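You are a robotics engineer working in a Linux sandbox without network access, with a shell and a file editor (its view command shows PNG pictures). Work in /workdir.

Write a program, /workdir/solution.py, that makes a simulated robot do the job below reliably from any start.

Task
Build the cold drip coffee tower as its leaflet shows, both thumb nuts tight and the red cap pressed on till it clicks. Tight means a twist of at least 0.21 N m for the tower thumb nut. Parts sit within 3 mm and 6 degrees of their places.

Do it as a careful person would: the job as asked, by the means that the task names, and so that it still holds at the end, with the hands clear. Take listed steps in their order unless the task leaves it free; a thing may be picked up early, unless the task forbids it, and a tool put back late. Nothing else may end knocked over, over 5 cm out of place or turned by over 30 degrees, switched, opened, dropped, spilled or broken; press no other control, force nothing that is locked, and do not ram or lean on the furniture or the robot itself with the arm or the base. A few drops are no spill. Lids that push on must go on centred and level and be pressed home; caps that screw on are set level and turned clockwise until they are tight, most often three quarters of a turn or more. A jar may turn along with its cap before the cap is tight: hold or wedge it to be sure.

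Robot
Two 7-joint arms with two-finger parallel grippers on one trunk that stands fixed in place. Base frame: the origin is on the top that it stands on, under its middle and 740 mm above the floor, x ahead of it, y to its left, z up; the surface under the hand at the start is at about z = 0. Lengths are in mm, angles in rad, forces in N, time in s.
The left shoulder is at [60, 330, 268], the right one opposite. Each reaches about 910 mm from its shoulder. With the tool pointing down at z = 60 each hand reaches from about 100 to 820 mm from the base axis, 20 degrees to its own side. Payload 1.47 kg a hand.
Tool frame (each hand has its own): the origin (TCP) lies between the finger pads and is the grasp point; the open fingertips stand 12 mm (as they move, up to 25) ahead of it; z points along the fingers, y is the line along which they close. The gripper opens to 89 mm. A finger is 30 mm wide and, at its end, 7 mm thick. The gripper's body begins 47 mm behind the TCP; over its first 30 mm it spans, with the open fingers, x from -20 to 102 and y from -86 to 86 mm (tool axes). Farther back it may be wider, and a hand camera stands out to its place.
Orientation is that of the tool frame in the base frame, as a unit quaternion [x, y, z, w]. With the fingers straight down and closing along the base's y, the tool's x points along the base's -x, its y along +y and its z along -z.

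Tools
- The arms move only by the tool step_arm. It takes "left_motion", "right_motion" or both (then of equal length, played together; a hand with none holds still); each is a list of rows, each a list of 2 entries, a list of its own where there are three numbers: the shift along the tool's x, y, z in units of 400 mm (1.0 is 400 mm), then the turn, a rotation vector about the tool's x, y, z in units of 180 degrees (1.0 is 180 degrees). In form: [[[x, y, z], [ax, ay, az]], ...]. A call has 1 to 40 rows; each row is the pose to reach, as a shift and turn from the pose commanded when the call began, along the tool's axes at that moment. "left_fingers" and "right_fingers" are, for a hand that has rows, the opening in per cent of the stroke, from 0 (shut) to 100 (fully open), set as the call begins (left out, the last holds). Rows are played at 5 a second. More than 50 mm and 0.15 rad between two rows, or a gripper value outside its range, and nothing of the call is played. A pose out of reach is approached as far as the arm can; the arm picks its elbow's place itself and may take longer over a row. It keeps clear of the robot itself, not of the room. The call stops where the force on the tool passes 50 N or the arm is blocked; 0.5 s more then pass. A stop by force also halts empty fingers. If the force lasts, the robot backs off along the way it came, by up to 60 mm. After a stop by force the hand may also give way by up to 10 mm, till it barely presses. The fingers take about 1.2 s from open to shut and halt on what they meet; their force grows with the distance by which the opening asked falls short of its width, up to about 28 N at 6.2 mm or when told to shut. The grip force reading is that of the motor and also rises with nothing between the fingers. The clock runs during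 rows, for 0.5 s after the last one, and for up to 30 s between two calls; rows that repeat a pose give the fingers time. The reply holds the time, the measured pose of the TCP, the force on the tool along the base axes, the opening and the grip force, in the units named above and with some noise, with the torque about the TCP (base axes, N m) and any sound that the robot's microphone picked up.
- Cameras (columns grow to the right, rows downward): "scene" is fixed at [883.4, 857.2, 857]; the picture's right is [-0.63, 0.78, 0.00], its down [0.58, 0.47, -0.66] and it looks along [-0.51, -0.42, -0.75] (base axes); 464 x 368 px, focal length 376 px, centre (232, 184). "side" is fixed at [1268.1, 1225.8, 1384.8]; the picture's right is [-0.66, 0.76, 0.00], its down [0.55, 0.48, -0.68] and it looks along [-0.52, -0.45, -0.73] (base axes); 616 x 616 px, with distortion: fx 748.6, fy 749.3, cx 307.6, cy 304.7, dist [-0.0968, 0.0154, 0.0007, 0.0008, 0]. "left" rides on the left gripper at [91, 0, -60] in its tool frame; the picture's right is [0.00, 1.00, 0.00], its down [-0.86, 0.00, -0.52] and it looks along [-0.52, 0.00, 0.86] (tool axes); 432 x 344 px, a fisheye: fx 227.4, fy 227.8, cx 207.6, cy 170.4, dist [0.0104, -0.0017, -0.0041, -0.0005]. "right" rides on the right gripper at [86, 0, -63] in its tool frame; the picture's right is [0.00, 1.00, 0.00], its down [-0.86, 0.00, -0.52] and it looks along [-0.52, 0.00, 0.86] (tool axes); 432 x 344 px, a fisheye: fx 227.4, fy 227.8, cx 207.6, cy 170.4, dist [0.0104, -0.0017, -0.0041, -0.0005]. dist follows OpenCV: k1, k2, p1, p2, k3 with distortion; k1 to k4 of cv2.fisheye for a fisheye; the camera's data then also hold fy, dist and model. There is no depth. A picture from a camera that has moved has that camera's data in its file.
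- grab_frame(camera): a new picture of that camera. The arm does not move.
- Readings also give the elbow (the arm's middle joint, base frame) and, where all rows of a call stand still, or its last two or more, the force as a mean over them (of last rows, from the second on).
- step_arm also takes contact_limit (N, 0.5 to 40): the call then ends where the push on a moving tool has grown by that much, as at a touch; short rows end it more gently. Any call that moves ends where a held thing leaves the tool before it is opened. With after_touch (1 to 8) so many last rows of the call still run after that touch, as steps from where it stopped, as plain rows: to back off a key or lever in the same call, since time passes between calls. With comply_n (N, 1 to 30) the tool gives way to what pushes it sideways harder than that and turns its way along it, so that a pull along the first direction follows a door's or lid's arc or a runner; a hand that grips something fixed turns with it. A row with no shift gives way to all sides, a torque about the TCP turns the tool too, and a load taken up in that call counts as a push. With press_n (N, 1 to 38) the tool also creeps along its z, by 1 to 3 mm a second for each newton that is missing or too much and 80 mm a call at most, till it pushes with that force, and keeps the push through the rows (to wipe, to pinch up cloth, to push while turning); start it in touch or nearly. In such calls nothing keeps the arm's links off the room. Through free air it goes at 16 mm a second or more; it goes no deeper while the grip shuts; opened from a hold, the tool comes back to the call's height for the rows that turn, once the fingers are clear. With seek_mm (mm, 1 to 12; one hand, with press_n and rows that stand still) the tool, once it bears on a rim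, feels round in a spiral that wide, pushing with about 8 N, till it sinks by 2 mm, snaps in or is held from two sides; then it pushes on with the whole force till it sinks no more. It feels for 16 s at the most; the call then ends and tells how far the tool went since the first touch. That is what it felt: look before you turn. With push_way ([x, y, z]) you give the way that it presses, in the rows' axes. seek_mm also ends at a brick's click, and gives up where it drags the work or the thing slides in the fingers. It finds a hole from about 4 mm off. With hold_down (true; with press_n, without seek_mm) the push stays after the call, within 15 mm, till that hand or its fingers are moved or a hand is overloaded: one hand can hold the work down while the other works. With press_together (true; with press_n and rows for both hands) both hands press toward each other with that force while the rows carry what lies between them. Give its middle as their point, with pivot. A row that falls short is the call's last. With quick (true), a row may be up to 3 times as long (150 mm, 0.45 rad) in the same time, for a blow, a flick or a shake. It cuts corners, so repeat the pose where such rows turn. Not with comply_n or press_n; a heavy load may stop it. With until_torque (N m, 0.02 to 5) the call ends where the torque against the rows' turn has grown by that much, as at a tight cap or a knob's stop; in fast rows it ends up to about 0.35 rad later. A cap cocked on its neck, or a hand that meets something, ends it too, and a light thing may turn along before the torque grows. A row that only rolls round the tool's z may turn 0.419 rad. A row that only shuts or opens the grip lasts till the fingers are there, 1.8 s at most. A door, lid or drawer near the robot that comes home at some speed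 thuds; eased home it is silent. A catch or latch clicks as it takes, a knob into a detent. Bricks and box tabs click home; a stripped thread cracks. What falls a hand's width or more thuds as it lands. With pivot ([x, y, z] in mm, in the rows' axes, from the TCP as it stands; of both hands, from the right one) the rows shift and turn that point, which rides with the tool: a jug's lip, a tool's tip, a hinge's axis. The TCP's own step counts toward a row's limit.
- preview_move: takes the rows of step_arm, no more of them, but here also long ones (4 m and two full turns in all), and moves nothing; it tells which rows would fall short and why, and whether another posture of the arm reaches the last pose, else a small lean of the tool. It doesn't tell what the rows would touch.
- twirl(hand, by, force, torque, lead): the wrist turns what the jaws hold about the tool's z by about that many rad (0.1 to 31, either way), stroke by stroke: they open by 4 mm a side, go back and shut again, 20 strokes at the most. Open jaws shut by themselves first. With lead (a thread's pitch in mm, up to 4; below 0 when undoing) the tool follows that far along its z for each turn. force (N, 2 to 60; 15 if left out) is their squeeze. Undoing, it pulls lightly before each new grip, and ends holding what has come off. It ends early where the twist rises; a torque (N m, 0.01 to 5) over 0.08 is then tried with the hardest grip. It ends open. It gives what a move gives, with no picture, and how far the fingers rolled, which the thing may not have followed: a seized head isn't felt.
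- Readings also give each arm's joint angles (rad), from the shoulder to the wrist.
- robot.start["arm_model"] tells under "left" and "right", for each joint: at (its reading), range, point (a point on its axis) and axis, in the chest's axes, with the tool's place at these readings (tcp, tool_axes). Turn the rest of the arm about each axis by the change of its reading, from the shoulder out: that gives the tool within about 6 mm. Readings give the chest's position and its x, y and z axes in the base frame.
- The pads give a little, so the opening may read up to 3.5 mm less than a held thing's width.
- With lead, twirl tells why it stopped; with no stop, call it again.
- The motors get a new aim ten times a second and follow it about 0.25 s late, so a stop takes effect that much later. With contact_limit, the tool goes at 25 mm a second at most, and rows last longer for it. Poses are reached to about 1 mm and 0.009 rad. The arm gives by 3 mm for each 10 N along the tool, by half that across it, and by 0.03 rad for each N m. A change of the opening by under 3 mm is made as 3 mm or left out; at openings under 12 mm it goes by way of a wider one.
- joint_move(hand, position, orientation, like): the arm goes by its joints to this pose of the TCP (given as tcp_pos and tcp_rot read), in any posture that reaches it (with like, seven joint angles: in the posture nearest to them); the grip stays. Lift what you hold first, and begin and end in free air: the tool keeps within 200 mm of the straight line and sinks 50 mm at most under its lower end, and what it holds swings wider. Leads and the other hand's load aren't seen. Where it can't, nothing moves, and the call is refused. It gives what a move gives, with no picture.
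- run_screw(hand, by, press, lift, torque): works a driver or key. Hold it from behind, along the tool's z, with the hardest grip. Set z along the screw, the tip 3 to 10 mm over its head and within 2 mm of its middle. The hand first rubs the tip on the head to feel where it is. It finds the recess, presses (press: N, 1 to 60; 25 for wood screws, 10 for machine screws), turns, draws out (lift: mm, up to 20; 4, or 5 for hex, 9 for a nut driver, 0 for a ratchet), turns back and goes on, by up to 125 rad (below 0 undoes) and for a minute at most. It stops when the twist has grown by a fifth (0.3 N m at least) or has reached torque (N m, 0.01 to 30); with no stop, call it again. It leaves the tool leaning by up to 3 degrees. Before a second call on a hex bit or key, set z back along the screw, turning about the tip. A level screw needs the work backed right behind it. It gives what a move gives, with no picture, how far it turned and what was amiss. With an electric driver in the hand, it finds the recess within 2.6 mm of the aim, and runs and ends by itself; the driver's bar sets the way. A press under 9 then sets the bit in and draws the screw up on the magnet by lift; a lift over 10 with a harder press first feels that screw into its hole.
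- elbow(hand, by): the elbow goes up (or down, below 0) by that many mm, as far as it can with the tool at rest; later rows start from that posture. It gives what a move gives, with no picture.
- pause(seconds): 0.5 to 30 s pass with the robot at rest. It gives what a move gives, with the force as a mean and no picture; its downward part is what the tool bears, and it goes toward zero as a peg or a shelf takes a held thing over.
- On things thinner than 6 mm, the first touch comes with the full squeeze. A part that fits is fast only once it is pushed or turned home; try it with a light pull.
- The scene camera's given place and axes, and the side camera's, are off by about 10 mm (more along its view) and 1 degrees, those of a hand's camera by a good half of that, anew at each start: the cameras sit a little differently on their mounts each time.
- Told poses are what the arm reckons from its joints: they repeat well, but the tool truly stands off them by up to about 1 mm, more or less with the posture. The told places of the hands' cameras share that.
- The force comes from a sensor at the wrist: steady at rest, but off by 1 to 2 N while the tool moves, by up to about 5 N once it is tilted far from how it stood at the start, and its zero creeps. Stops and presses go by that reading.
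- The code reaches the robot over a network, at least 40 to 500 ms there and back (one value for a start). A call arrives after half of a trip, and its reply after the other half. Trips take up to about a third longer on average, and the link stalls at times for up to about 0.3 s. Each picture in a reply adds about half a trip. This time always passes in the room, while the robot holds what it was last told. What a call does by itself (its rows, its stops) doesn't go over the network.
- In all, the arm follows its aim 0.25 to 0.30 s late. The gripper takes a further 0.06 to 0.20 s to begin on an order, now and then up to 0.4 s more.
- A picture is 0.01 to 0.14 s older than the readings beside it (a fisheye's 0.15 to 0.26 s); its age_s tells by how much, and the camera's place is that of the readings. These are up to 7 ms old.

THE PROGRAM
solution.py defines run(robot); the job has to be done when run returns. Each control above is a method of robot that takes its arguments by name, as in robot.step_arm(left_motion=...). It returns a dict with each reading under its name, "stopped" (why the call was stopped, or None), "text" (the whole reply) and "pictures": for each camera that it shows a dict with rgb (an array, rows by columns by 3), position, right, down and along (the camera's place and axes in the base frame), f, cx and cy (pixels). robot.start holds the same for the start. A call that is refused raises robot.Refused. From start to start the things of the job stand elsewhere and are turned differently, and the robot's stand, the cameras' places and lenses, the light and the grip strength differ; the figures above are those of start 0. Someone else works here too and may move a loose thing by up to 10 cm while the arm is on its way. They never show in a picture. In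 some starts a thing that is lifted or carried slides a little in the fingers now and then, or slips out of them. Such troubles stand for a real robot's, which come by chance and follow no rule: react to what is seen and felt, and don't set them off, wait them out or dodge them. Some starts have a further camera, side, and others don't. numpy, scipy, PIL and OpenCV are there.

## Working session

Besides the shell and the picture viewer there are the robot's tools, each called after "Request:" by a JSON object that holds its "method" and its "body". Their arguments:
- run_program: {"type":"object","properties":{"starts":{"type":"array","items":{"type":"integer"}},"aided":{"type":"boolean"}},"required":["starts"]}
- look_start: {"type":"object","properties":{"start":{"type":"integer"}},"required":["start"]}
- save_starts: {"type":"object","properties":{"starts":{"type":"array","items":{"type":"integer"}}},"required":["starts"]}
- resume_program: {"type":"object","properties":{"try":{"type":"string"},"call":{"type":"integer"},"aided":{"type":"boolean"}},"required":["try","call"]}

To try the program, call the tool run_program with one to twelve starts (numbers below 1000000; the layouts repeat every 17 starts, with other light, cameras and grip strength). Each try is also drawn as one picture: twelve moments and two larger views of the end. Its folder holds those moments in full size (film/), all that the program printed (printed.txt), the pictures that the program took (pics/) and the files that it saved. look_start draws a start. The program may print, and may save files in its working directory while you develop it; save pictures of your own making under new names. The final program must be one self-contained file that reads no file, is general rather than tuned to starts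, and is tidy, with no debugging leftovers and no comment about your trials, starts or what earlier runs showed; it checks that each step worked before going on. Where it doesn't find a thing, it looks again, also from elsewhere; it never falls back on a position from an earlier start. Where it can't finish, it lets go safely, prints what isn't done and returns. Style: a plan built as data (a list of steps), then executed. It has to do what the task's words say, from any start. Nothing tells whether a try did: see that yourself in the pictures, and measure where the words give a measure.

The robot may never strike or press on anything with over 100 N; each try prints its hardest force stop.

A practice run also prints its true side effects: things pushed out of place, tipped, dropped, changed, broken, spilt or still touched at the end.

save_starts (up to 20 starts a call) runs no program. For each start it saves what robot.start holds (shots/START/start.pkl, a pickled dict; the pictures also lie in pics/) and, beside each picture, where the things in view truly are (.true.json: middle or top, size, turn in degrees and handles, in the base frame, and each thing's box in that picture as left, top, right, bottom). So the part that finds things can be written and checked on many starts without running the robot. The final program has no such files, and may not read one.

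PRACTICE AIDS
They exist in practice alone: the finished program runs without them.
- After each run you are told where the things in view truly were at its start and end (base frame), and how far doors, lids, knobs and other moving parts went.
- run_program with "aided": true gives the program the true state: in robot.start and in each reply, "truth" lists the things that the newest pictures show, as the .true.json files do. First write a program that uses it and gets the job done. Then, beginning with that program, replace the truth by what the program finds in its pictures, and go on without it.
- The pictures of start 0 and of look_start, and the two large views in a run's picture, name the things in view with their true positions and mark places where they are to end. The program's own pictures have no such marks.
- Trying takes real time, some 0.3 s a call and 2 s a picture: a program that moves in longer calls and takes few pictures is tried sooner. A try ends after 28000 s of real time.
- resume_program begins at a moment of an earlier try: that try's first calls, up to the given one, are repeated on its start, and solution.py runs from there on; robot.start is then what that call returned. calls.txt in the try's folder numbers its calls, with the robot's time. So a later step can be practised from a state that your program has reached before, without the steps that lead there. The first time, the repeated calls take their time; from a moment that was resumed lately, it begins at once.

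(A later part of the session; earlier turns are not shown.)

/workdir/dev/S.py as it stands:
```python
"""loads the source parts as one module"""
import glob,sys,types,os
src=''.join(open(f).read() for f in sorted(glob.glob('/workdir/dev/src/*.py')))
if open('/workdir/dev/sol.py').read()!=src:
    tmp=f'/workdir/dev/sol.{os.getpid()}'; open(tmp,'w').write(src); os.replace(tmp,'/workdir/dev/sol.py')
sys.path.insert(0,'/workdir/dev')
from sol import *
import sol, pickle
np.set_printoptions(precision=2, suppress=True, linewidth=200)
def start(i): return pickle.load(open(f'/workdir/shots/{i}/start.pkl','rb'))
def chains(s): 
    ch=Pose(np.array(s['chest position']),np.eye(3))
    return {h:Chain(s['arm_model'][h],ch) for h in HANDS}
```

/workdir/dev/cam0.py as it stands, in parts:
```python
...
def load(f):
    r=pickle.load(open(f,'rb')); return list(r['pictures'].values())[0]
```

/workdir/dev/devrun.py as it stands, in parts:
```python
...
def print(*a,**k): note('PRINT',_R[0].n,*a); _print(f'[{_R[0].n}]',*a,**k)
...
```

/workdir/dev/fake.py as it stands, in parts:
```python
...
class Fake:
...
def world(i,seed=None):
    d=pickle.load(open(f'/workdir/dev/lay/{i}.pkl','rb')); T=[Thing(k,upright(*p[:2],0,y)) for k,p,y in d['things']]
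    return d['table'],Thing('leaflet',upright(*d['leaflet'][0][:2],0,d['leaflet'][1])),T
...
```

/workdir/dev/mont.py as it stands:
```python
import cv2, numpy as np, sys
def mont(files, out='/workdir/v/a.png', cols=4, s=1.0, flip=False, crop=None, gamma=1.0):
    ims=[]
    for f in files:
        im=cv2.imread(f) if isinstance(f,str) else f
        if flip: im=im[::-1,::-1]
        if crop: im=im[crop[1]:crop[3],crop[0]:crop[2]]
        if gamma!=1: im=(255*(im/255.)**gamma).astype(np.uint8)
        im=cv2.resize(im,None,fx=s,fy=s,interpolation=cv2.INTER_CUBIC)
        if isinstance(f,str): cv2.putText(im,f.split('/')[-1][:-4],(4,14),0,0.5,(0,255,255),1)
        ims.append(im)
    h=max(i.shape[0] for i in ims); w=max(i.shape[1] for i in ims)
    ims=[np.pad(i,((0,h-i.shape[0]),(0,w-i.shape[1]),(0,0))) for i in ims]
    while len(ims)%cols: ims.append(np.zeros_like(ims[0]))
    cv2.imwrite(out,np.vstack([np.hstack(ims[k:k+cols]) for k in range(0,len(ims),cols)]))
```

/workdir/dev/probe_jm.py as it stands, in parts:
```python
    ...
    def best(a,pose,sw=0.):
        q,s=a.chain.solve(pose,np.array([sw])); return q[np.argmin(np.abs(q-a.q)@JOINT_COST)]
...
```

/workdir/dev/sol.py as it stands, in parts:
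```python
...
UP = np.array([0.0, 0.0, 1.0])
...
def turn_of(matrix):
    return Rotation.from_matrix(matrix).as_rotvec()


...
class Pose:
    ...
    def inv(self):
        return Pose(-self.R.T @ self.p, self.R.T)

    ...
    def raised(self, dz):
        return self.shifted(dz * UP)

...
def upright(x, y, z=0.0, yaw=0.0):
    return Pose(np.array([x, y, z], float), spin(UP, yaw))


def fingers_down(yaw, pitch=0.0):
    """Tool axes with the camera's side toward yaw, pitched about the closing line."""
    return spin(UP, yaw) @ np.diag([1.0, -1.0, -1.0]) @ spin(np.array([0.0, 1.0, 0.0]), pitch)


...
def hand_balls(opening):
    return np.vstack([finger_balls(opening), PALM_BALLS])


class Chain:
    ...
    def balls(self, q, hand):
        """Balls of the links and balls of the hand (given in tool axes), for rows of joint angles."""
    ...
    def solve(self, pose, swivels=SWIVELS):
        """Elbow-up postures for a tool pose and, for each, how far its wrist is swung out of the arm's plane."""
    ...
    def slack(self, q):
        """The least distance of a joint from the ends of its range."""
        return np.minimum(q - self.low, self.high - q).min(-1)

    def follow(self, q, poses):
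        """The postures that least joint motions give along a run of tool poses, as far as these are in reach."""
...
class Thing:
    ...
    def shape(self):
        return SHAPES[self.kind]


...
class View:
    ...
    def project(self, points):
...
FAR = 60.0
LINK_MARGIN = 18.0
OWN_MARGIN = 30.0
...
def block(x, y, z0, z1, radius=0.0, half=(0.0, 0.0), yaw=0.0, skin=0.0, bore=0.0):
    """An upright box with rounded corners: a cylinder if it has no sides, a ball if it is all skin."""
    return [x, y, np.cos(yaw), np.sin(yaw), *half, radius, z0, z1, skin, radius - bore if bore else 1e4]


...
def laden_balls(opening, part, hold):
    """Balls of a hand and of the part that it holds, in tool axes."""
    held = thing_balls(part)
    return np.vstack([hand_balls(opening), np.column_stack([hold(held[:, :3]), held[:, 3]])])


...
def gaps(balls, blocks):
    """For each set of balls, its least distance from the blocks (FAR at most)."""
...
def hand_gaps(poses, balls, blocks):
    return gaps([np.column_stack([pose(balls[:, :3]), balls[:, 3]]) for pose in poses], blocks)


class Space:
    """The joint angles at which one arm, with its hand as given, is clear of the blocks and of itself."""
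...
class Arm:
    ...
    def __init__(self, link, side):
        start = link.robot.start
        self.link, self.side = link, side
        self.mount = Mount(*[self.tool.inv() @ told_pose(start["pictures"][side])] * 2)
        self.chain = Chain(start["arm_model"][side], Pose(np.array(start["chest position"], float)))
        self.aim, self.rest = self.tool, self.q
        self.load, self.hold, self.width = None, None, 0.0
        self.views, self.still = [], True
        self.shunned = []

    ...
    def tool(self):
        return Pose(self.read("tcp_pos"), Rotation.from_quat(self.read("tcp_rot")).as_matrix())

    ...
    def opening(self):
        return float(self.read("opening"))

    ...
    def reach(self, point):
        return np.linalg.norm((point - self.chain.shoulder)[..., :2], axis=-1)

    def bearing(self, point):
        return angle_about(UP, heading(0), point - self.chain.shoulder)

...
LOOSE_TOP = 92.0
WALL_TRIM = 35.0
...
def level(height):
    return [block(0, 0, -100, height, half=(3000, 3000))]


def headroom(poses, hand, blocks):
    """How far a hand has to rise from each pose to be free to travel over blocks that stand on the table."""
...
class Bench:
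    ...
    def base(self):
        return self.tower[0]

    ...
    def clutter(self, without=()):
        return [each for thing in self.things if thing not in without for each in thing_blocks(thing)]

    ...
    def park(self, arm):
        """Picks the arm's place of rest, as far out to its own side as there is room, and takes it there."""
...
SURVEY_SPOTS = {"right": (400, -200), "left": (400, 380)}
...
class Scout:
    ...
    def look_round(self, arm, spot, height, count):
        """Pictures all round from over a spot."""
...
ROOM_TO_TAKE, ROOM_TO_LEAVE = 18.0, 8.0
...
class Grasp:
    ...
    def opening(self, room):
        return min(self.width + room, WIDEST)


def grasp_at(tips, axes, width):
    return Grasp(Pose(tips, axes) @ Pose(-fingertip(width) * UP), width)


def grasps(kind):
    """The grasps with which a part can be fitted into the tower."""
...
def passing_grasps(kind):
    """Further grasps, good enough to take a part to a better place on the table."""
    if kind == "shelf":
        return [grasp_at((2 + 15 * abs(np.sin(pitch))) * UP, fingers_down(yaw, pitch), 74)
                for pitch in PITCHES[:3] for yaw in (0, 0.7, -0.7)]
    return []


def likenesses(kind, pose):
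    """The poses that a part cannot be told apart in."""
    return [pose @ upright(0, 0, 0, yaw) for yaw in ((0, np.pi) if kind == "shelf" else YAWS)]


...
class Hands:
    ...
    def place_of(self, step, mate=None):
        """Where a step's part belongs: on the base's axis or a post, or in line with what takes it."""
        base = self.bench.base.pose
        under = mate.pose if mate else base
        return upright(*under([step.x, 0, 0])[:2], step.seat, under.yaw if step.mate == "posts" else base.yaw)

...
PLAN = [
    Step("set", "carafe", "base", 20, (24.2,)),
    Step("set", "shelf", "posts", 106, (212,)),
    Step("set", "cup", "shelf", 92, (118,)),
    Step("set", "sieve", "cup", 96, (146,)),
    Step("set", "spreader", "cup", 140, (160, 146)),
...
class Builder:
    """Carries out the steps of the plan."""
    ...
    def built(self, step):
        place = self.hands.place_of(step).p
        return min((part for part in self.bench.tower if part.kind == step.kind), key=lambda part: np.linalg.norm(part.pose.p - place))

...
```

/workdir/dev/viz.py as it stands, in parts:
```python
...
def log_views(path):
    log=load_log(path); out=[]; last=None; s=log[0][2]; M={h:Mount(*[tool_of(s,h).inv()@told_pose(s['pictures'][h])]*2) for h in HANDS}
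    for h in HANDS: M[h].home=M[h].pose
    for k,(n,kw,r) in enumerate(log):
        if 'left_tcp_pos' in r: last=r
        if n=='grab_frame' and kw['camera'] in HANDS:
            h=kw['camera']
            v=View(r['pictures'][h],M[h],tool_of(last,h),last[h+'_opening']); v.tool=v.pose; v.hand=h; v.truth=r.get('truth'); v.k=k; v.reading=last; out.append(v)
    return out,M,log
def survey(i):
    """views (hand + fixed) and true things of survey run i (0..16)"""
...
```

```bash
cd /workdir/dev; cat > diag.py <<'E'
from fake import *
from collections import Counter
def state(i,k,seed=None):
    F=Fake(i); b=Builder(F); B=b.bench; (cx,cy,w,h,a),leaf,T=world(i)
    for arm in B.arms[::-1]:
        arm.look=lambda:None; b.scout.look_round(arm,SURVEY_SPOTS[arm.side],420,4); arm.rest=arm.q
    B.top=block(cx,cy,0,0,half=(w,h),yaw=a); B.room=[block(*upright(cx,cy,0,a)([0,h+1000-WALL_TRIM,0])[:2],0,2000,half=(3000,1000),yaw=a)]; B.furniture=[leaf]
    B.tower=[t for t in T if t.kind=='base']; B.loose=[t for t in T if t.kind!='base']
    for arm in B.arms[::-1]: B.park(arm)
    B.missing=[]
    for st in PLAN[:k]:
        if st.action=='set':
            p=min([p for p in B.loose if p.kind==st.kind],key=lambda p:np.linalg.norm(p.pose.p-B.base.pose.p)); B.loose.remove(p); p.pose=b.hands.place_of(st); B.tower.append(p)
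    return b
def parts(sp,q):
    links,hand=sp.chain.balls(np.atleast_2d(q),sp.hand)
    inner, outer = links[:, :10], np.concatenate([links[:, -4:], hand[:, hand[0, :, 3] > 6]], 1)
    apart = np.linalg.norm(inner[:, :, None, :3] - outer[:, None, :, :3], axis=-1)
    own = np.minimum((apart - inner[:, :, None, 3] - outer[:, None, :, 3]).min((1, 2)), gaps(outer, sp.column))
    return np.stack([gaps(links[:, 2:], sp.blocks) - LINK_MARGIN, own - OWN_MARGIN, gaps(hand, sp.blocks) - sp.margin],1)
def why(B,arm,goals,bare,laden,without=(),roll=0):
    C=Counter(); best={}
    blocks,air=B.blocks(arm,without),B.air(arm,laden); near=Space(arm.chain,bare,blocks,-FAR)
    def bad(n,v=0): C[n]+=1; best[n]=round(float(max(best.get(n,-999),v)),1)
    for g in goals:
        if not len(arm.chain.solve(g.raised(30))[0]): bad('noik'); continue
        dz,=headroom([g],laden,B.clutter([arm.load])+level(LOOSE_TOP))
        gap=hand_gaps([g.raised(z) for z in np.arange(0,dz+12,12)],bare,blocks).min()
        if gap<=2: bad('gap',gap); continue
        Q,S=arm.chain.solve(g.raised(dz))
        if not len(Q): bad('noik up',dz); continue
        P=parts(air,Q)
        for q,p in zip(Q,P):
            if p.min()<0: bad('air '+['link','own','hand'][p.argmin()],p.min()); continue
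            poses=[g.raised(z) for z in np.linspace(dz,-4,int(dz/30)+2)]
            f=arm.chain.follow(q,poses)
            if len(f)<len(poses): bad('follow'); continue
            if arm.chain.slack(f).min()<=.08: bad('slack j%d'%(np.minimum(f-arm.chain.low,arm.chain.high-f).min(0).argmin()+1),arm.chain.slack(f).min()*100); continue
            p=parts(near,f).min(0)
            if p.min()<=-5: bad('down '+['link','own','hand'][p.argmin()],p.min()); continue
            rolled=f[-1]+np.outer(np.linspace(-roll,roll,5),np.eye(7)[6])
            if arm.chain.slack(rolled).min()<=.08: bad('roll slack'); continue
            p=parts(near,rolled).min(0)
            if p.min()<=-5: bad('roll '+['link','own','hand'][p.argmin()],p.min()); continue
            bad('OK',gap)
    return {k:(C[k],best[k]) for k in C}
if __name__=='__main__':
  for a in sys.argv[1:]:
    i,k,mode=a.split(','); i=int(i); k=int(k); b=state(i,k); B=b.bench; st=PLAN[k]; print('==',i,st,mode,B.base.pose.p,np.degrees(B.base.pose.yaw))
    for arm in B.arms:
        if st.action!='set':
            part=b.built(st); g=grasps('nut')[0] if st.action=='tighten' else grasp_at(15.3*UP,fingers_down(0),0); bare=hand_balls(g.opening(12) if st.action=='tighten' else 0)
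            print(arm.side,round(arm.reach(part.pose.p)),why(B,arm,[p@g.tool for p in likenesses(part.kind,part.pose)],bare,bare,[part],.8*(st.action=='tighten')))
            continue
        for part in [p for p in B.loose if p.kind==st.kind][:2 if mode=='pick' else 1]:
          pose=part.pose if mode=='pick' else b.hands.place_of(st); room=ROOM_TO_TAKE if mode=='pick' else ROOM_TO_LEAVE
          for g in grasps(st.kind)+(passing_grasps(st.kind) if mode=='pick' else []):
            o=g.opening(room); print(arm.side,pose.p.round(),round(np.degrees(pose.yaw)),round(arm.reach(pose.p)),round(g.tool.R[2,0],1),why(B,arm,[p@g.tool for p in likenesses(part.kind,pose)],hand_balls(o),laden_balls(o,part,g.tool.inv()),[part]))
E
python diag.py 8,9,x 14,9,x 15,9,x 16,9,x 16,16,x 16,1,place 16,3,place 6,7,pick 10,1,pick
```

```text
== 8 tighten the nut on one post x [285. 299.   0.] 43.0
left 191 {'air link': (557, -4.8), 'air own': (3, -25.1)}
right 607 {'gap': (23, -0.1), 'air hand': (13, -14.4)}
== 14 tighten the nut on one post x [286. 296.   0.] 17.000000000000007
left 168 {'air link': (540, -12.9), 'air own': (22, -16.7)}
right 626 {'gap': (24, -14.1)}
== 15 tighten the nut on one post x [291. 283.   0.] -11.999999999999998
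left 166 {'air link': (542, -9.4), 'air own': (19, -11.2)}
right 648 {'gap': (24, -10.8)}
== 16 tighten the nut on one post x [244. 301.   0.] -80.0
left 176 {'air link': (540, -8.3), 'air own': (20, -9.6)}
right 721 {'noik': (24, 0.0)}
== 16 press the cap x [244. 301.   0.] -80.0
left 186 {'air link': (558, -7.6)}
right 657 {'noik': (24, 0.0)}
== 16 set the shelf place [244. 301.   0.] -80.0
left [244. 301. 106.] -80 186 0.0 {'air link': (50, -9.6), 'air own': (1, -11.0)}
left [244. 301. 106.] -80 186 0.0 {'air link': (48, -9.3), 'air own': (1, -8.8)}
right [244. 301. 106.] -80 657 0.0 {'air hand': (9, -0.5), 'gap': (1, -40.8)}
right [244. 301. 106.] -80 657 0.0 {'noik up': (1, 140.0), 'gap': (1, -33.0)}
== 16 set the sieve place [244. 301.   0.] -80.0
left [244. 301.  96.] -80 186 0.0 {'air link': (509, -29.4), 'gap': (2, 1.7), 'air own': (3, -31.1)}
left [244. 301.  96.] -80 186 0.2 {'gap': (24, 1.0)}
left [244. 301.  96.] -80 186 -0.2 {'gap': (24, 1.0)}
left [244. 301.  96.] -80 186 0.5 {'gap': (22, -0.6), 'noik': (2, 0.0)}
left [244. 301.  96.] -80 186 -0.5 {'gap': (22, -0.6), 'noik': (2, 0.0)}
right [244. 301.  96.] -80 657 0.0 {'gap': (21, 0.1), 'air hand': (27, -2.0)}
right [244. 301.  96.] -80 657 0.2 {'noik': (8, 0.0), 'gap': (16, 1.0)}
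right [244. 301.  96.] -80 657 -0.2 {'gap': (16, 1.0), 'noik': (8, 0.0)}
right [244. 301.  96.] -80 657 0.5 {'noik': (10, 0.0), 'gap': (14, -0.6)}
right [244. 301.  96.] -80 657 -0.5 {'gap': (14, -0.6), 'noik': (10, 0.0)}
== 6 set the shelf pick [267. 394.   0.] -9.0
left [ 88. 187.   0.] 146 146 0.0 {'noik': (2, 0.0)}
left [ 88. 187.   0.] 146 146 0.0 {'noik': (2, 0.0)}
left [ 88. 187.   0.] 146 146 0.0 {'noik': (2, 0.0)}
left [ 88. 187.   0.] 146 146 0.0 {'noik': (2, 0.0)}
left [ 88. 187.   0.] 146 146 0.0 {'noik': (2, 0.0)}
left [ 88. 187.   0.] 146 146 0.2 {'air own': (9, -1.0), 'slack j4': (1, -0.9), 'air link': (12, -10.2), 'noik': (1, 0.0)}
left [ 88. 187.   0.] 146 146 0.2 {'noik': (2, 0.0)}
left [ 88. 187.   0.] 146 146 0.2 {'air own': (15, -27.9), 'air link': (8, -33.9), 'noik': (1, 0.0)}
left [ 88. 187.   0.] 146 146 -0.2 {'noik': (1, 0.0), 'slack j4': (4, -0.9), 'air own': (3, -7.5), 'air link': (17, -3.5)}
left [ 88. 187.   0.] 146 146 -0.2 {'noik': (2, 0.0)}
left [ 88. 187.   0.] 146 146 -0.2 {'noik': (1, 0.0), 'slack j4': (8, 4.5), 'air link': (15, -9.2), 'air own': (3, -8.3)}
right [ 88. 187.   0.] 146 518 0.0 {'air link': (19, -22.1), 'gap': (1, -43.6)}
right [ 88. 187.   0.] 146 518 0.0 {'air link': (21, -19.4), 'gap': (1, -48.8)}
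right [ 88. 187.   0.] 146 518 0.0 {'gap': (2, -19.4)}
right [ 88. 187.   0.] 146 518 0.0 {'gap': (2, -18.2)}
right [ 88. 187.   0.] 146 518 0.0 {'gap': (2, -15.4)}
right [ 88. 187.   0.] 146 518 0.2 {'gap': (2, -5.0)}
right [ 88. 187.   0.] 146 518 0.2 {'gap': (2, -12.0)}
right [ 88. 187.   0.] 146 518 0.2 {'gap': (2, -29.6)}
right [ 88. 187.   0.] 146 518 -0.2 {'gap': (2, -5.0)}
right [ 88. 187.   0.] 146 518 -0.2 {'gap': (2, -12.0)}
right [ 88. 187.   0.] 146 518 -0.2 {'gap': (1, -57.5), 'air hand': (18, -11.4), 'air link': (2, -47.1)}
== 10 set the shelf pick [195.   2.   0.] 174.0
left [ -49. -188.    0.] 44 529 0.0 {'air link': (30, -1.5), 'down link': (2, -5.4), 'OK': (6, 47.2)}
left [ -49. -188.    0.] 44 529 0.0 {'air link': (30, -7.4), 'slack j7': (4, 4.2), 'OK': (2, 14.8)}
left [ -49. -188.    0.] 44 529 0.0 {'air link': (20, -7.9), 'OK': (10, 22.3), 'slack j7': (2, -4.4)}
left [ -49. -188.    0.] 44 529 0.0 {'air link': (20, -7.9), 'OK': (12, 33.8)}
left [ -49. -188.    0.] 44 529 0.0 {'air link': (22, -7.9), 'OK': (12, 40.3)}
left [ -49. -188.    0.] 44 529 0.2 {'air link': (26, -0.7), 'OK': (10, 28.7)}
left [ -49. -188.    0.] 44 529 0.2 {'air link': (31, -7.3), 'OK': (4, 36.1)}
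left [ -49. -188.    0.] 44 529 0.2 {'air link': (38, -2.1), 'OK': (2, 41.7)}
left [ -49. -188.    0.] 44 529 -0.2 {'OK': (4, 27.4), 'air link': (28, -0.7), 'slack j7': (4, 5.8)}
left [ -49. -188.    0.] 44 529 -0.2 {'gap': (1, -6.6), 'air link': (17, -14.0)}
left [ -49. -188.    0.] 44 529 -0.2 {'air link': (38, -2.1), 'OK': (2, 41.7)}
left [168. 255.   0.] 90 131 0.0 {'noik': (2, 0.0)}
left [168. 255.   0.] 90 131 0.0 {'noik': (2, 0.0)}
left [168. 255.   0.] 90 131 0.0 {'noik': (2, 0.0)}
left [168. 255.   0.] 90 131 0.0 {'noik': (2, 0.0)}
left [168. 255.   0.] 90 131 0.0 {'noik': (2, 0.0)}
left [168. 255.   0.] 90 131 0.2 {'air own': (16, -4.2), 'air link': (8, -5.2), 'noik': (1, 0.0)}
left [168. 255.   0.] 90 131 0.2 {'air own': (20, -38.4), 'air link': (4, -48.3), 'noik': (1, 0.0)}
left [168. 255.   0.] 90 131 0.2 {'noik': (2, 0.0)}
left [168. 255.   0.] 90 131 -0.2 {'noik': (1, 0.0), 'slack j4': (9, 1.3), 'air link': (8, -5.2), 'air own': (8, -0.2), 'slack j2': (1, -3.7)}
left [168. 255.   0.] 90 131 -0.2 {'noik': (1, 0.0), 'gap': (1, 1.6)}
left [168. 255.   0.] 90 131 -0.2 {'noik': (2, 0.0)}
right [ -49. -188.    0.] 44 179 0.0 {'slack j4': (16, 7.9), 'down own': (4, -24.7), 'OK': (2, 47.2), 'slack j1': (2, 3.7), 'noik': (1, 0.0)}
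right [ -49. -188.    0.] 44 179 0.0 {'slack j4': (16, 7.5), 'down own': (4, -25.7), 'OK': (2, 14.8), 'slack j1': (3, 1.1), 'noik': (1, 0.0)}
right [ -49. -188.    0.] 44 179 0.0 {'slack j4': (36, 1.0), 'air own': (10, -4.6), 'slack j1': (2, -23.8)}
right [ -49. -188.    0.] 44 179 0.0 {'slack j4': (31, 1.0), 'air own': (11, -0.8), 'slack j1': (2, -23.8), 'slack j7': (2, -3.4)}
right [ -49. -188.    0.] 44 179 0.0 {'slack j4': (34, 1.0), 'air own': (11, -5.0), 'slack j1': (1, -23.8)}
right [ -49. -188.    0.] 44 179 0.2 {'slack j4': (36, 7.6), 'air own': (10, -4.1), 'slack j2': (1, -4.2), 'OK': (1, 48.7)}
right [ -49. -188.    0.] 44 179 0.2 {'noik': (1, 0.0), 'slack j4': (3, 7.8), 'OK': (6, 36.1), 'slack j3': (1, 4.2), 'down own': (4, -11.2), 'slack j7': (1, -2.5), 'air own': (6, -10.4), 'air link': (2, -0.1), 'slack j1': (3, 5.2)}
right [ -49. -188.    0.] 44 179 0.2 {'slack j4': (11, 7.1), 'OK': (5, 41.7), 'air own': (6, -3.4), 'down own': (1, -26.4), 'air link': (1, -1.7), 'noik': (1, 0.0)}
right [ -49. -188.    0.] 44 179 -0.2 {'slack j4': (36, 7.5), 'air own': (11, -4.1), 'OK': (1, 27.4), 'air link': (1, -16.5), 'slack j2': (1, -4.1)}
right [ -49. -188.    0.] 44 179 -0.2 {'gap': (1, -6.6), 'noik': (1, 0.0)}
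right [ -49. -188.    0.] 44 179 -0.2 {'noik': (1, 0.0), 'slack j4': (11, 7.1), 'OK': (7, 41.7), 'down own': (2, -21.3), 'air own': (5, -2.1), 'air link': (1, -1.7)}
right [168. 255.   0.] 90 595 0.0 {'gap': (2, -12.4)}
right [168. 255.   0.] 90 595 0.0 {'gap': (2, -12.3)}
right [168. 255.   0.] 90 595 0.0 {'gap': (2, -39.4)}
right [168. 255.   0.] 90 595 0.0 {'gap': (2, -35.3)}
right [168. 255.   0.] 90 595 0.0 {'gap': (2, -37.1)}
right [168. 255.   0.] 90 595 0.2 {'gap': (2, -30.4)}
right [168. 255.   0.] 90 595 0.2 {'gap': (2, -37.5)}
right [168. 255.   0.] 90 595 0.2 {'gap': (2, -24.8)}
right [168. 255.   0.] 90 595 -0.2 {'gap': (2, -28.2)}
right [168. 255.   0.] 90 595 -0.2 {'gap': (2, -19.4)}
right [168. 255.   0.] 90 595 -0.2 {'gap': (2, -16.5)}
```

```bash
cd /workdir/dev; cat mont.py; python - <<'E'
from viz import *
s=start(0); print(s['arm_model']['left']['range'])
ims=[]
for i in (0,3,6,8,10,16):
    s=start(i); p=s['pictures']; k='side' if 'side' in p else 'scene'; im=p[k]['rgb'][:,:,::-1].copy(); im=cv2.resize(im,None,fx=616/im.shape[1],fy=616/im.shape[1])[:400]; cv2.putText(im,str(i),(5,20),0,.7,(0,0,255)); ims.append(im)
cv2.imwrite('/workdir/v/a.png',np.vstack([np.hstack(ims[:2]),np.hstack(ims[2:4]),np.hstack(ims[4:])]))
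for i in range(17):
    d=pickle.load(open(f'lay/{i}.pkl','rb')); cx,cy,w,h,a=d['table']; T=upright(cx,cy,0,a).inv()
    print(i,np.round(d['table'],2),'Lsh to back edge',round(h-T([60,330,0])[1]),'R',round(h-T([60,-330,0])[1]))
E
```

```text
import cv2, numpy as np, sys
def mont(files, out='/workdir/v/a.png', cols=4, s=1.0, flip=False, crop=None, gamma=1.0):
    ims=[]
    for f in files:
        im=cv2.imread(f) if isinstance(f,str) else f
        if flip: im=im[::-1,::-1]
        if crop: im=im[crop[1]:crop[3],crop[0]:crop[2]]
        if gamma!=1: im=(255*(im/255.)**gamma).astype(np.uint8)
        im=cv2.resize(im,None,fx=s,fy=s,interpolation=cv2.INTER_CUBIC)
        if isinstance(f,str): cv2.putText(im,f.split('/')[-1][:-4],(4,14),0,0.5,(0,255,255),1)
        ims.append(im)
    h=max(i.shape[0] for i in ims); w=max(i.shape[1] for i in ims)
    ims=[np.pad(i,((0,h-i.shape[0]),(0,w-i.shape[1]),(0,0))) for i in ims]
    while len(ims)%cols: ims.append(np.zeros_like(ims[0]))
    cv2.imwrite(out,np.vstack([np.hstack(ims[k:k+cols]) for k in range(0,len(ims),cols)]))
[[-3.05433, 3.05433], [-2.02458, 2.05949], [-3.05433, 3.05433], [-0.05236, 3.15905], [-3.05433, 3.05433], [-1.65806, 3.10669], [-3.05433, 3.05433]]
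0 [188.   360.   724.   392.     1.57] Lsh to back edge 264 R 264
1 [188.   360.   724.   392.     1.57] Lsh to back edge 264 R 264
2 [188.   360.   724.   392.     1.57] Lsh to back edge 264 R 264
3 [314.92 340.42 730.99 399.88   0.79] Lsh to back edge 226 R 691
4 [192.   364.   728.   396.     1.57] Lsh to back edge 264 R 264
5 [ 92.   156.   728.   392.     1.57] Lsh to back edge 360 R 360
6 [188.   360.   724.   392.     1.57] Lsh to back edge 264 R 264
7 [246.   270.   732.56 395.98   0.79] Lsh to back edge 222 R 689
8 [188.   356.   728.   392.     1.57] Lsh to back edge 264 R 264
9 [188.   360.   724.   392.     1.57] Lsh to back edge 264 R 264
10 [ 92.    60.   728.   392.     1.57] Lsh to back edge 360 R 360
11 [314.   338.   726.91 395.98   0.79] Lsh to back edge 222 R 689
12 [ 92.   260.   728.   392.     1.57] Lsh to back edge 360 R 360
13 [188.   308.   728.   392.     1.57] Lsh to back edge 264 R 264
14 [188.   364.   728.   392.     1.57] Lsh to back edge 264 R 264
15 [188.   360.   724.   392.     1.57] Lsh to back edge 264 R 264
16 [192.   364.   728.   396.     1.57] Lsh to back edge 264 R 264
```

View /workdir/v/a.png

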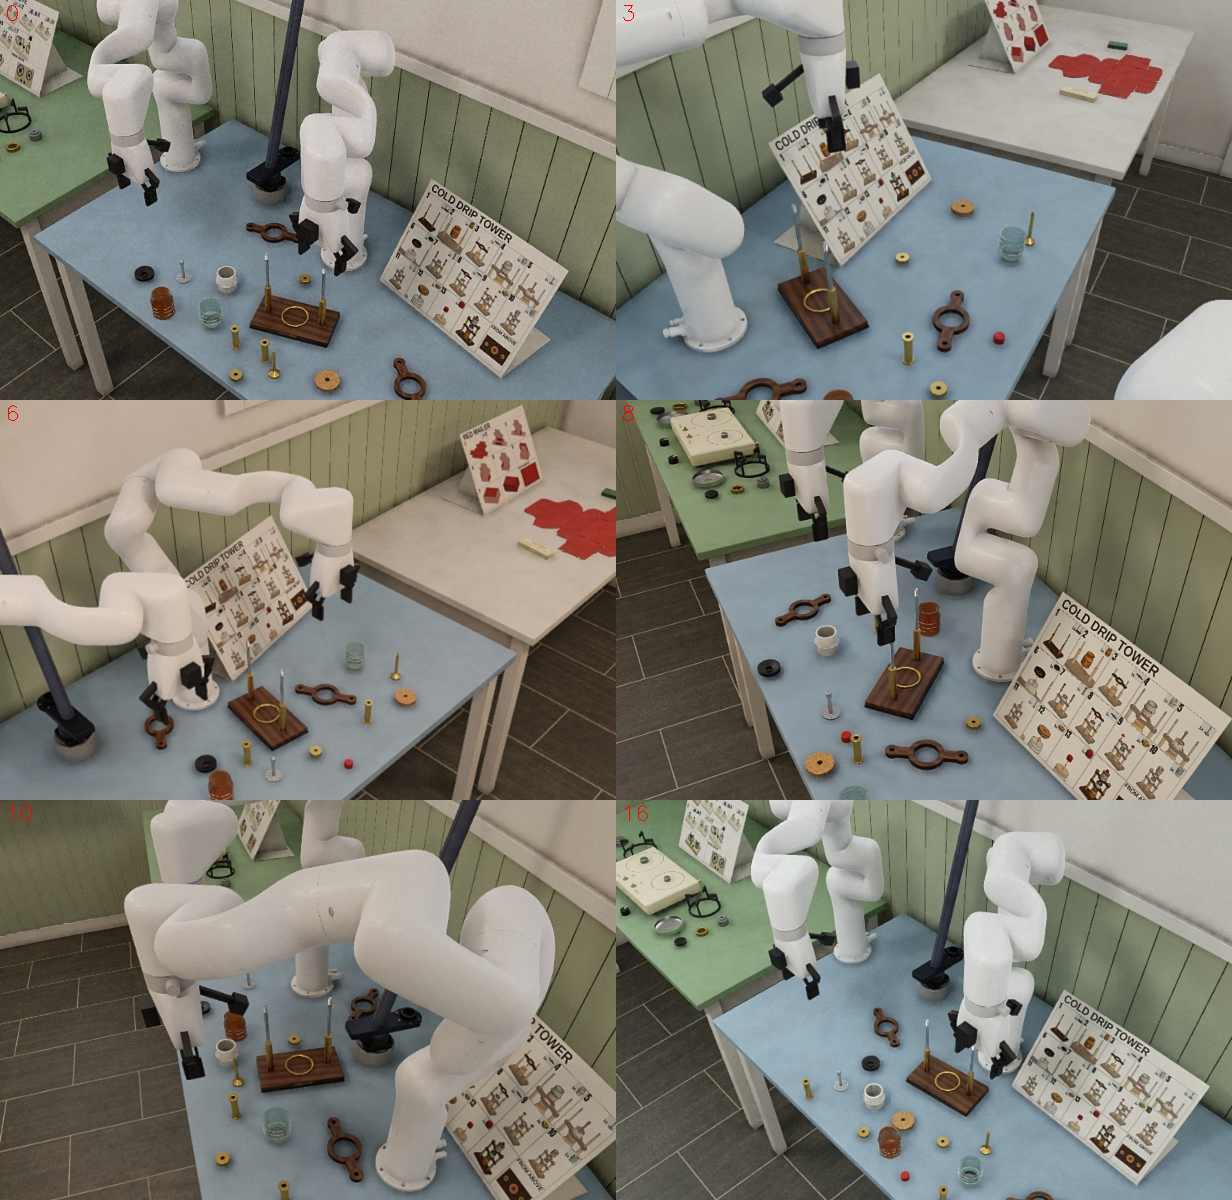

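```bash
cd /workdir/dev; cat > t17.py <<'E'
from viz import *
V,T,leaf,log=survey(0)
ims=[]
for v in V:
    c=v.camera; print(v.hand,c.p.round(),c.R[:,2].round(2))
    if c.R[0,2]<-0.15:
        # rectify on the plane x=-204
        ys,zs=np.meshgrid(np.arange(-500,1100,2.5),np.arange(900,-50,-2.5)); P=np.stack([0*ys-204,ys,zs],2)
        im=cv2.remap(v.rgb[:,:,::-1].astype(np.uint8),np.float32(v.project(P)),None,cv2.INTER_CUBIC)
        for z in range(0,900,100): cv2.line(im,(0,int((900-z)/2.5)),(20,int((900-z)/2.5)),(0,0,255)); cv2.putText(im,str(z),(22,int((900-z)/2.5)+4),0,.4,(0,0,255))
        cv2.putText(im,f'{v.hand} {c.p.round()}',(100,20),0,.5,(0,255,255)); ims.append(im)
mont(ims,cols=2)
E
python t17.py
```

```text
right [ 321. -164.  483.] [ 0.47 -0.21 -0.86]
right [ 435. -120.  484.] [-0.21 -0.48 -0.86]
right [ 478. -236.  484.] [-0.47  0.21 -0.86]
right [ 364. -279.  484.] [ 0.21  0.47 -0.86]
left [331. 431. 483.] [ 0.41 -0.31 -0.86]
left [451. 449. 483.] [-0.31 -0.41 -0.86]
left [469. 329. 483.] [-0.41  0.31 -0.86]
left [349. 311. 482.] [ 0.31  0.41 -0.86]
scene [885. 753. 916.] [-0.52 -0.32 -0.79]
side [ 894. -286. 1185.] [-0.39  0.46 -0.8 ]
```

View /workdir/v/a.png

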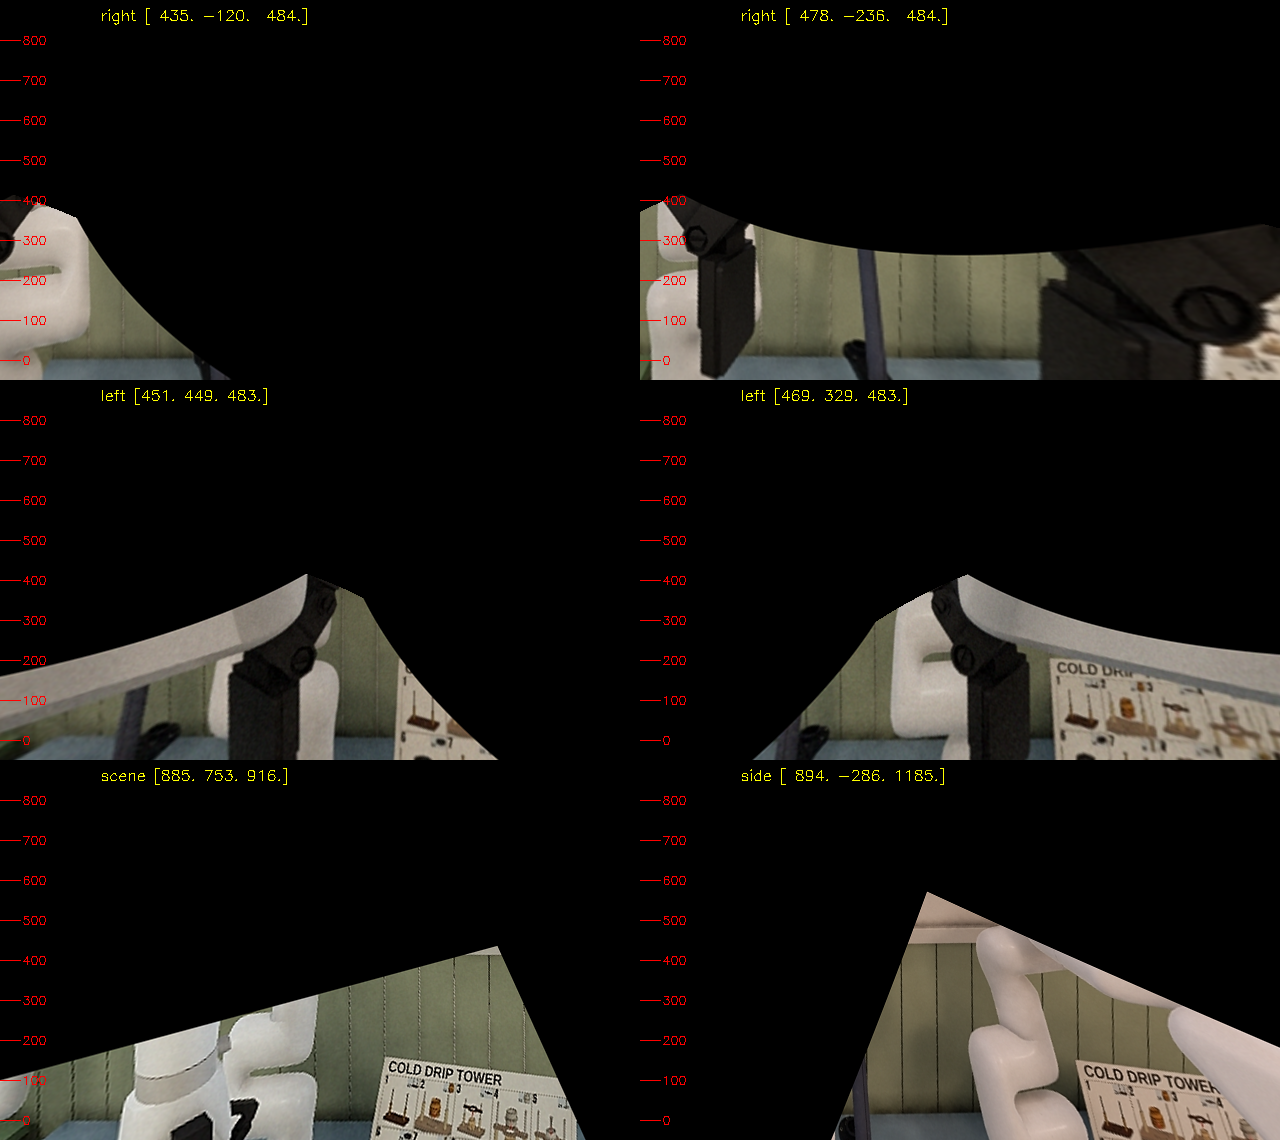

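```bash
cd /workdir/dev; cat > t18.py <<'E'
from diag import *
def ik(ch,pose,q):
    for it in range(60):
        frames=ch.frames(q[None]); R,t=frames[-1][0][0],frames[-1][1][0]
        axes=np.array([frames[j][0][0]@ch.axes[j] for j in range(7)]); pts=np.array([frames[j][0][0]@ch.points[j]+frames[j][1][0] for j in range(7)])
        J=np.vstack([np.cross(axes,t-pts).T/300,axes.T]); m=np.r_[(pose.p-t)/300,turn_of(pose.R@R.T)]
        if np.linalg.norm(m)<1e-3: return q
        d=J.T@np.linalg.solve(J@J.T+1e-2*np.eye(6),m); q=q+d*min(1,.5/np.abs(d).max())
        q=np.where(q>ch.high+.3,q-2*np.pi,np.where(q<ch.low-.3,q+2*np.pi,q))
b=state(16,9); B=b.bench; arm=B.arms[0]; ch=arm.chain; nut=b.built(PLAN[9]); bare=hand_balls(42); sp=Space(ch,bare,B.blocks(arm,[nut]),0)
R=np.random.default_rng(0)
for pos in (nut.pose.p+[0,0,40],B.base.pose.p+[0,0,300]):
    pose=Pose(pos,fingers_down(arm.bearing(pos))); out=[]
    for _ in range(900):
        q=ik(ch,pose,R.uniform(ch.low,ch.high))
        if q is not None and ch.slack(q)>.08: out.append(q)
    out=np.array(out); P=parts(sp,out); o=np.argsort(-P[:,:2].min(1)); print(pos,len(out))
    for k in o[:60:4]: print(out[k],P[k],ch.balls(out[k][None],bare)[0][0,9,:3].round())
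    Q,S=ch.solve(pose); P=parts(sp,Q); print('solve')
    for k in np.argsort(-P[:,:2].min(1))[:4]: print(Q[k],S[k],P[k])
E
python t18.py
```

```text
[231.84 369.94 243.5 ] 367
[ 0.83 -0.71 -0.6   2.5   2.75 -1.28 -2.45] [35.11 30.   20.12] [-32. 447. 526.]
[ 1.32  1.06 -2.41  2.56 -2.52 -1.52  1.93] [42.   30.   20.11] [170. 106. 431.]
[ 1.13  1.9  -2.6   2.64  0.72  2.32 -1.44] [42.   30.   20.12] [225.  90. 204.]
[ 1.15  1.89 -2.6   2.64  0.72  2.3  -1.42] [42.   30.   20.09] [219.  85. 208.]
[ 0.69 -0.65 -0.54  2.49  2.81 -1.25 -2.56] [42.   30.   20.13] [-38. 421. 535.]
[ 0.37 -0.56 -0.37  2.47  2.94 -1.2  -2.79] [42.   30.   20.12] [-40. 367. 547.]
[ 1.14  1.89 -2.6   2.64  0.72  2.31 -1.43] [42.   30.   20.12] [221.  87. 206.]
[ 1.09  1.92 -2.61  2.63  0.72  2.34 -1.47] [42.   30.   20.08] [233.  97. 199.]
[ 0.57 -0.61 -0.48  2.48  2.86 -1.23 -2.65] [42.   30.   20.13] [-40. 399. 541.]
[ 1.31  1.07 -2.41  2.56 -2.51 -1.53  1.92] [42.   30.   20.12] [173. 105. 429.]
[-0.74 -0.54  0.32  2.47 -2.97 -1.19  2.84] [42.   27.31 20.13] [  1. 226. 541.]
[-0.78 -0.55  0.34  2.47 -2.95 -1.2   2.82] [42.   24.85 20.11] [  3. 221. 540.]
[-0.81 -0.55  0.36  2.47 -2.94 -1.2   2.8 ] [42.   22.95 20.11] [  6. 217. 539.]
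[-0.88 -0.57  0.4   2.47 -2.92 -1.21  2.75] [42.   18.85 20.09] [ 11. 208. 536.]
[ 1.06 -0.84 -0.68  2.52  2.64 -1.36 -2.24] [16.41 30.   20.12] [-15. 495. 505.]
solve
[ 1.66  1.59 -2.55  2.71  0.64  1.94 -1.  ] -1.0 [-14.46  30.    20.05]
[-1.48 -1.59  0.59  2.71  0.64  1.94 -1.  ] -1.0 [-14.52 -10.98  20.11]
[-0.99 -1.32  0.45  2.76  0.43  1.67 -0.6 ] -0.6 [-23.08  12.03  20.1 ]
[ 2.15  1.32 -2.69  2.76  0.43  1.67 -0.6 ] -0.6 [-23.14  30.    20.02]
[244. 301. 300.] 397
[-2.35  0.54  2.77  2.3   2.95 -1.36 -2.79] [40.44 30.   60.  ] [-14. 402. 548.]
[-0.42 -0.53  0.34  2.3  -2.97 -1.35  2.83] [42. 30. 60.] [-27. 250. 542.]
[ 1.06  1.87 -2.8   2.4   0.61  2.55 -1.82] [41.68 30.   60.  ] [237.  95. 220.]
[ 0.78 -0.54 -0.37  2.3   2.95 -1.36 -2.8 ] [42. 30. 60.] [-14. 401. 548.]
[ 1.24 -0.68 -0.58  2.32  2.78 -1.43 -2.48] [32.27 30.   60.  ] [ 23. 467. 530.]
[ 1.13  1.85 -2.77  2.41  0.63  2.51 -1.75] [42. 30. 60.] [221.  82. 226.]
[-2.39  0.53  2.79  2.3   2.96 -1.36 -2.82] [37.96 30.   60.  ] [-16. 396. 549.]
[-0.72 -0.61  0.49  2.31 -2.86 -1.39  2.63] [42. 30. 60.] [-15. 206. 529.]
[-0.75 -0.62  0.51  2.31 -2.85 -1.39  2.61] [42. 30. 60.] [-13. 201. 527.]
[-2.09  0.61  2.64  2.31  2.86 -1.39 -2.62] [40.84 30.   60.  ] [  4. 439. 540.]
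[ 1.34 -0.73 -0.61  2.33  2.74 -1.46 -2.4 ] [27.01 30.   60.  ] [ 36. 483. 523.]
[-1.88  0.7   2.55  2.32  2.77 -1.44 -2.46] [36.81 24.66 60.  ] [ 26. 472. 528.]
[-1.03 -0.74  0.62  2.33 -2.74 -1.46  2.39] [39.85 22.28 60.  ] [ 12. 155. 505.]
[-1.74  0.76  2.51  2.33  2.72 -1.48 -2.34] [35.47 21.04 60.  ] [ 45. 493. 518.]
[-1.13 -0.79  0.64  2.34 -2.7  -1.49  2.3 ] [37.13 20.18 60.  ] [ 25. 139. 495.]
solve
[-1.66  1.45  2.62  2.52 -0.57  1.99  1.  ] 1.0 [-17.32  19.73  60.  ]
[ 2.22  1.32 -2.66  2.54  0.49  1.85 -0.8 ] -0.8 [-20.13  30.    60.  ]
[-0.92 -1.32  0.48  2.54  0.49  1.85 -0.8 ] -0.8 [-20.19  25.96  60.  ]
[ 0.74 -1.14 -0.3   2.58 -0.28  1.68  0.42] 0.42 [-23.59  30.    60.  ]
```

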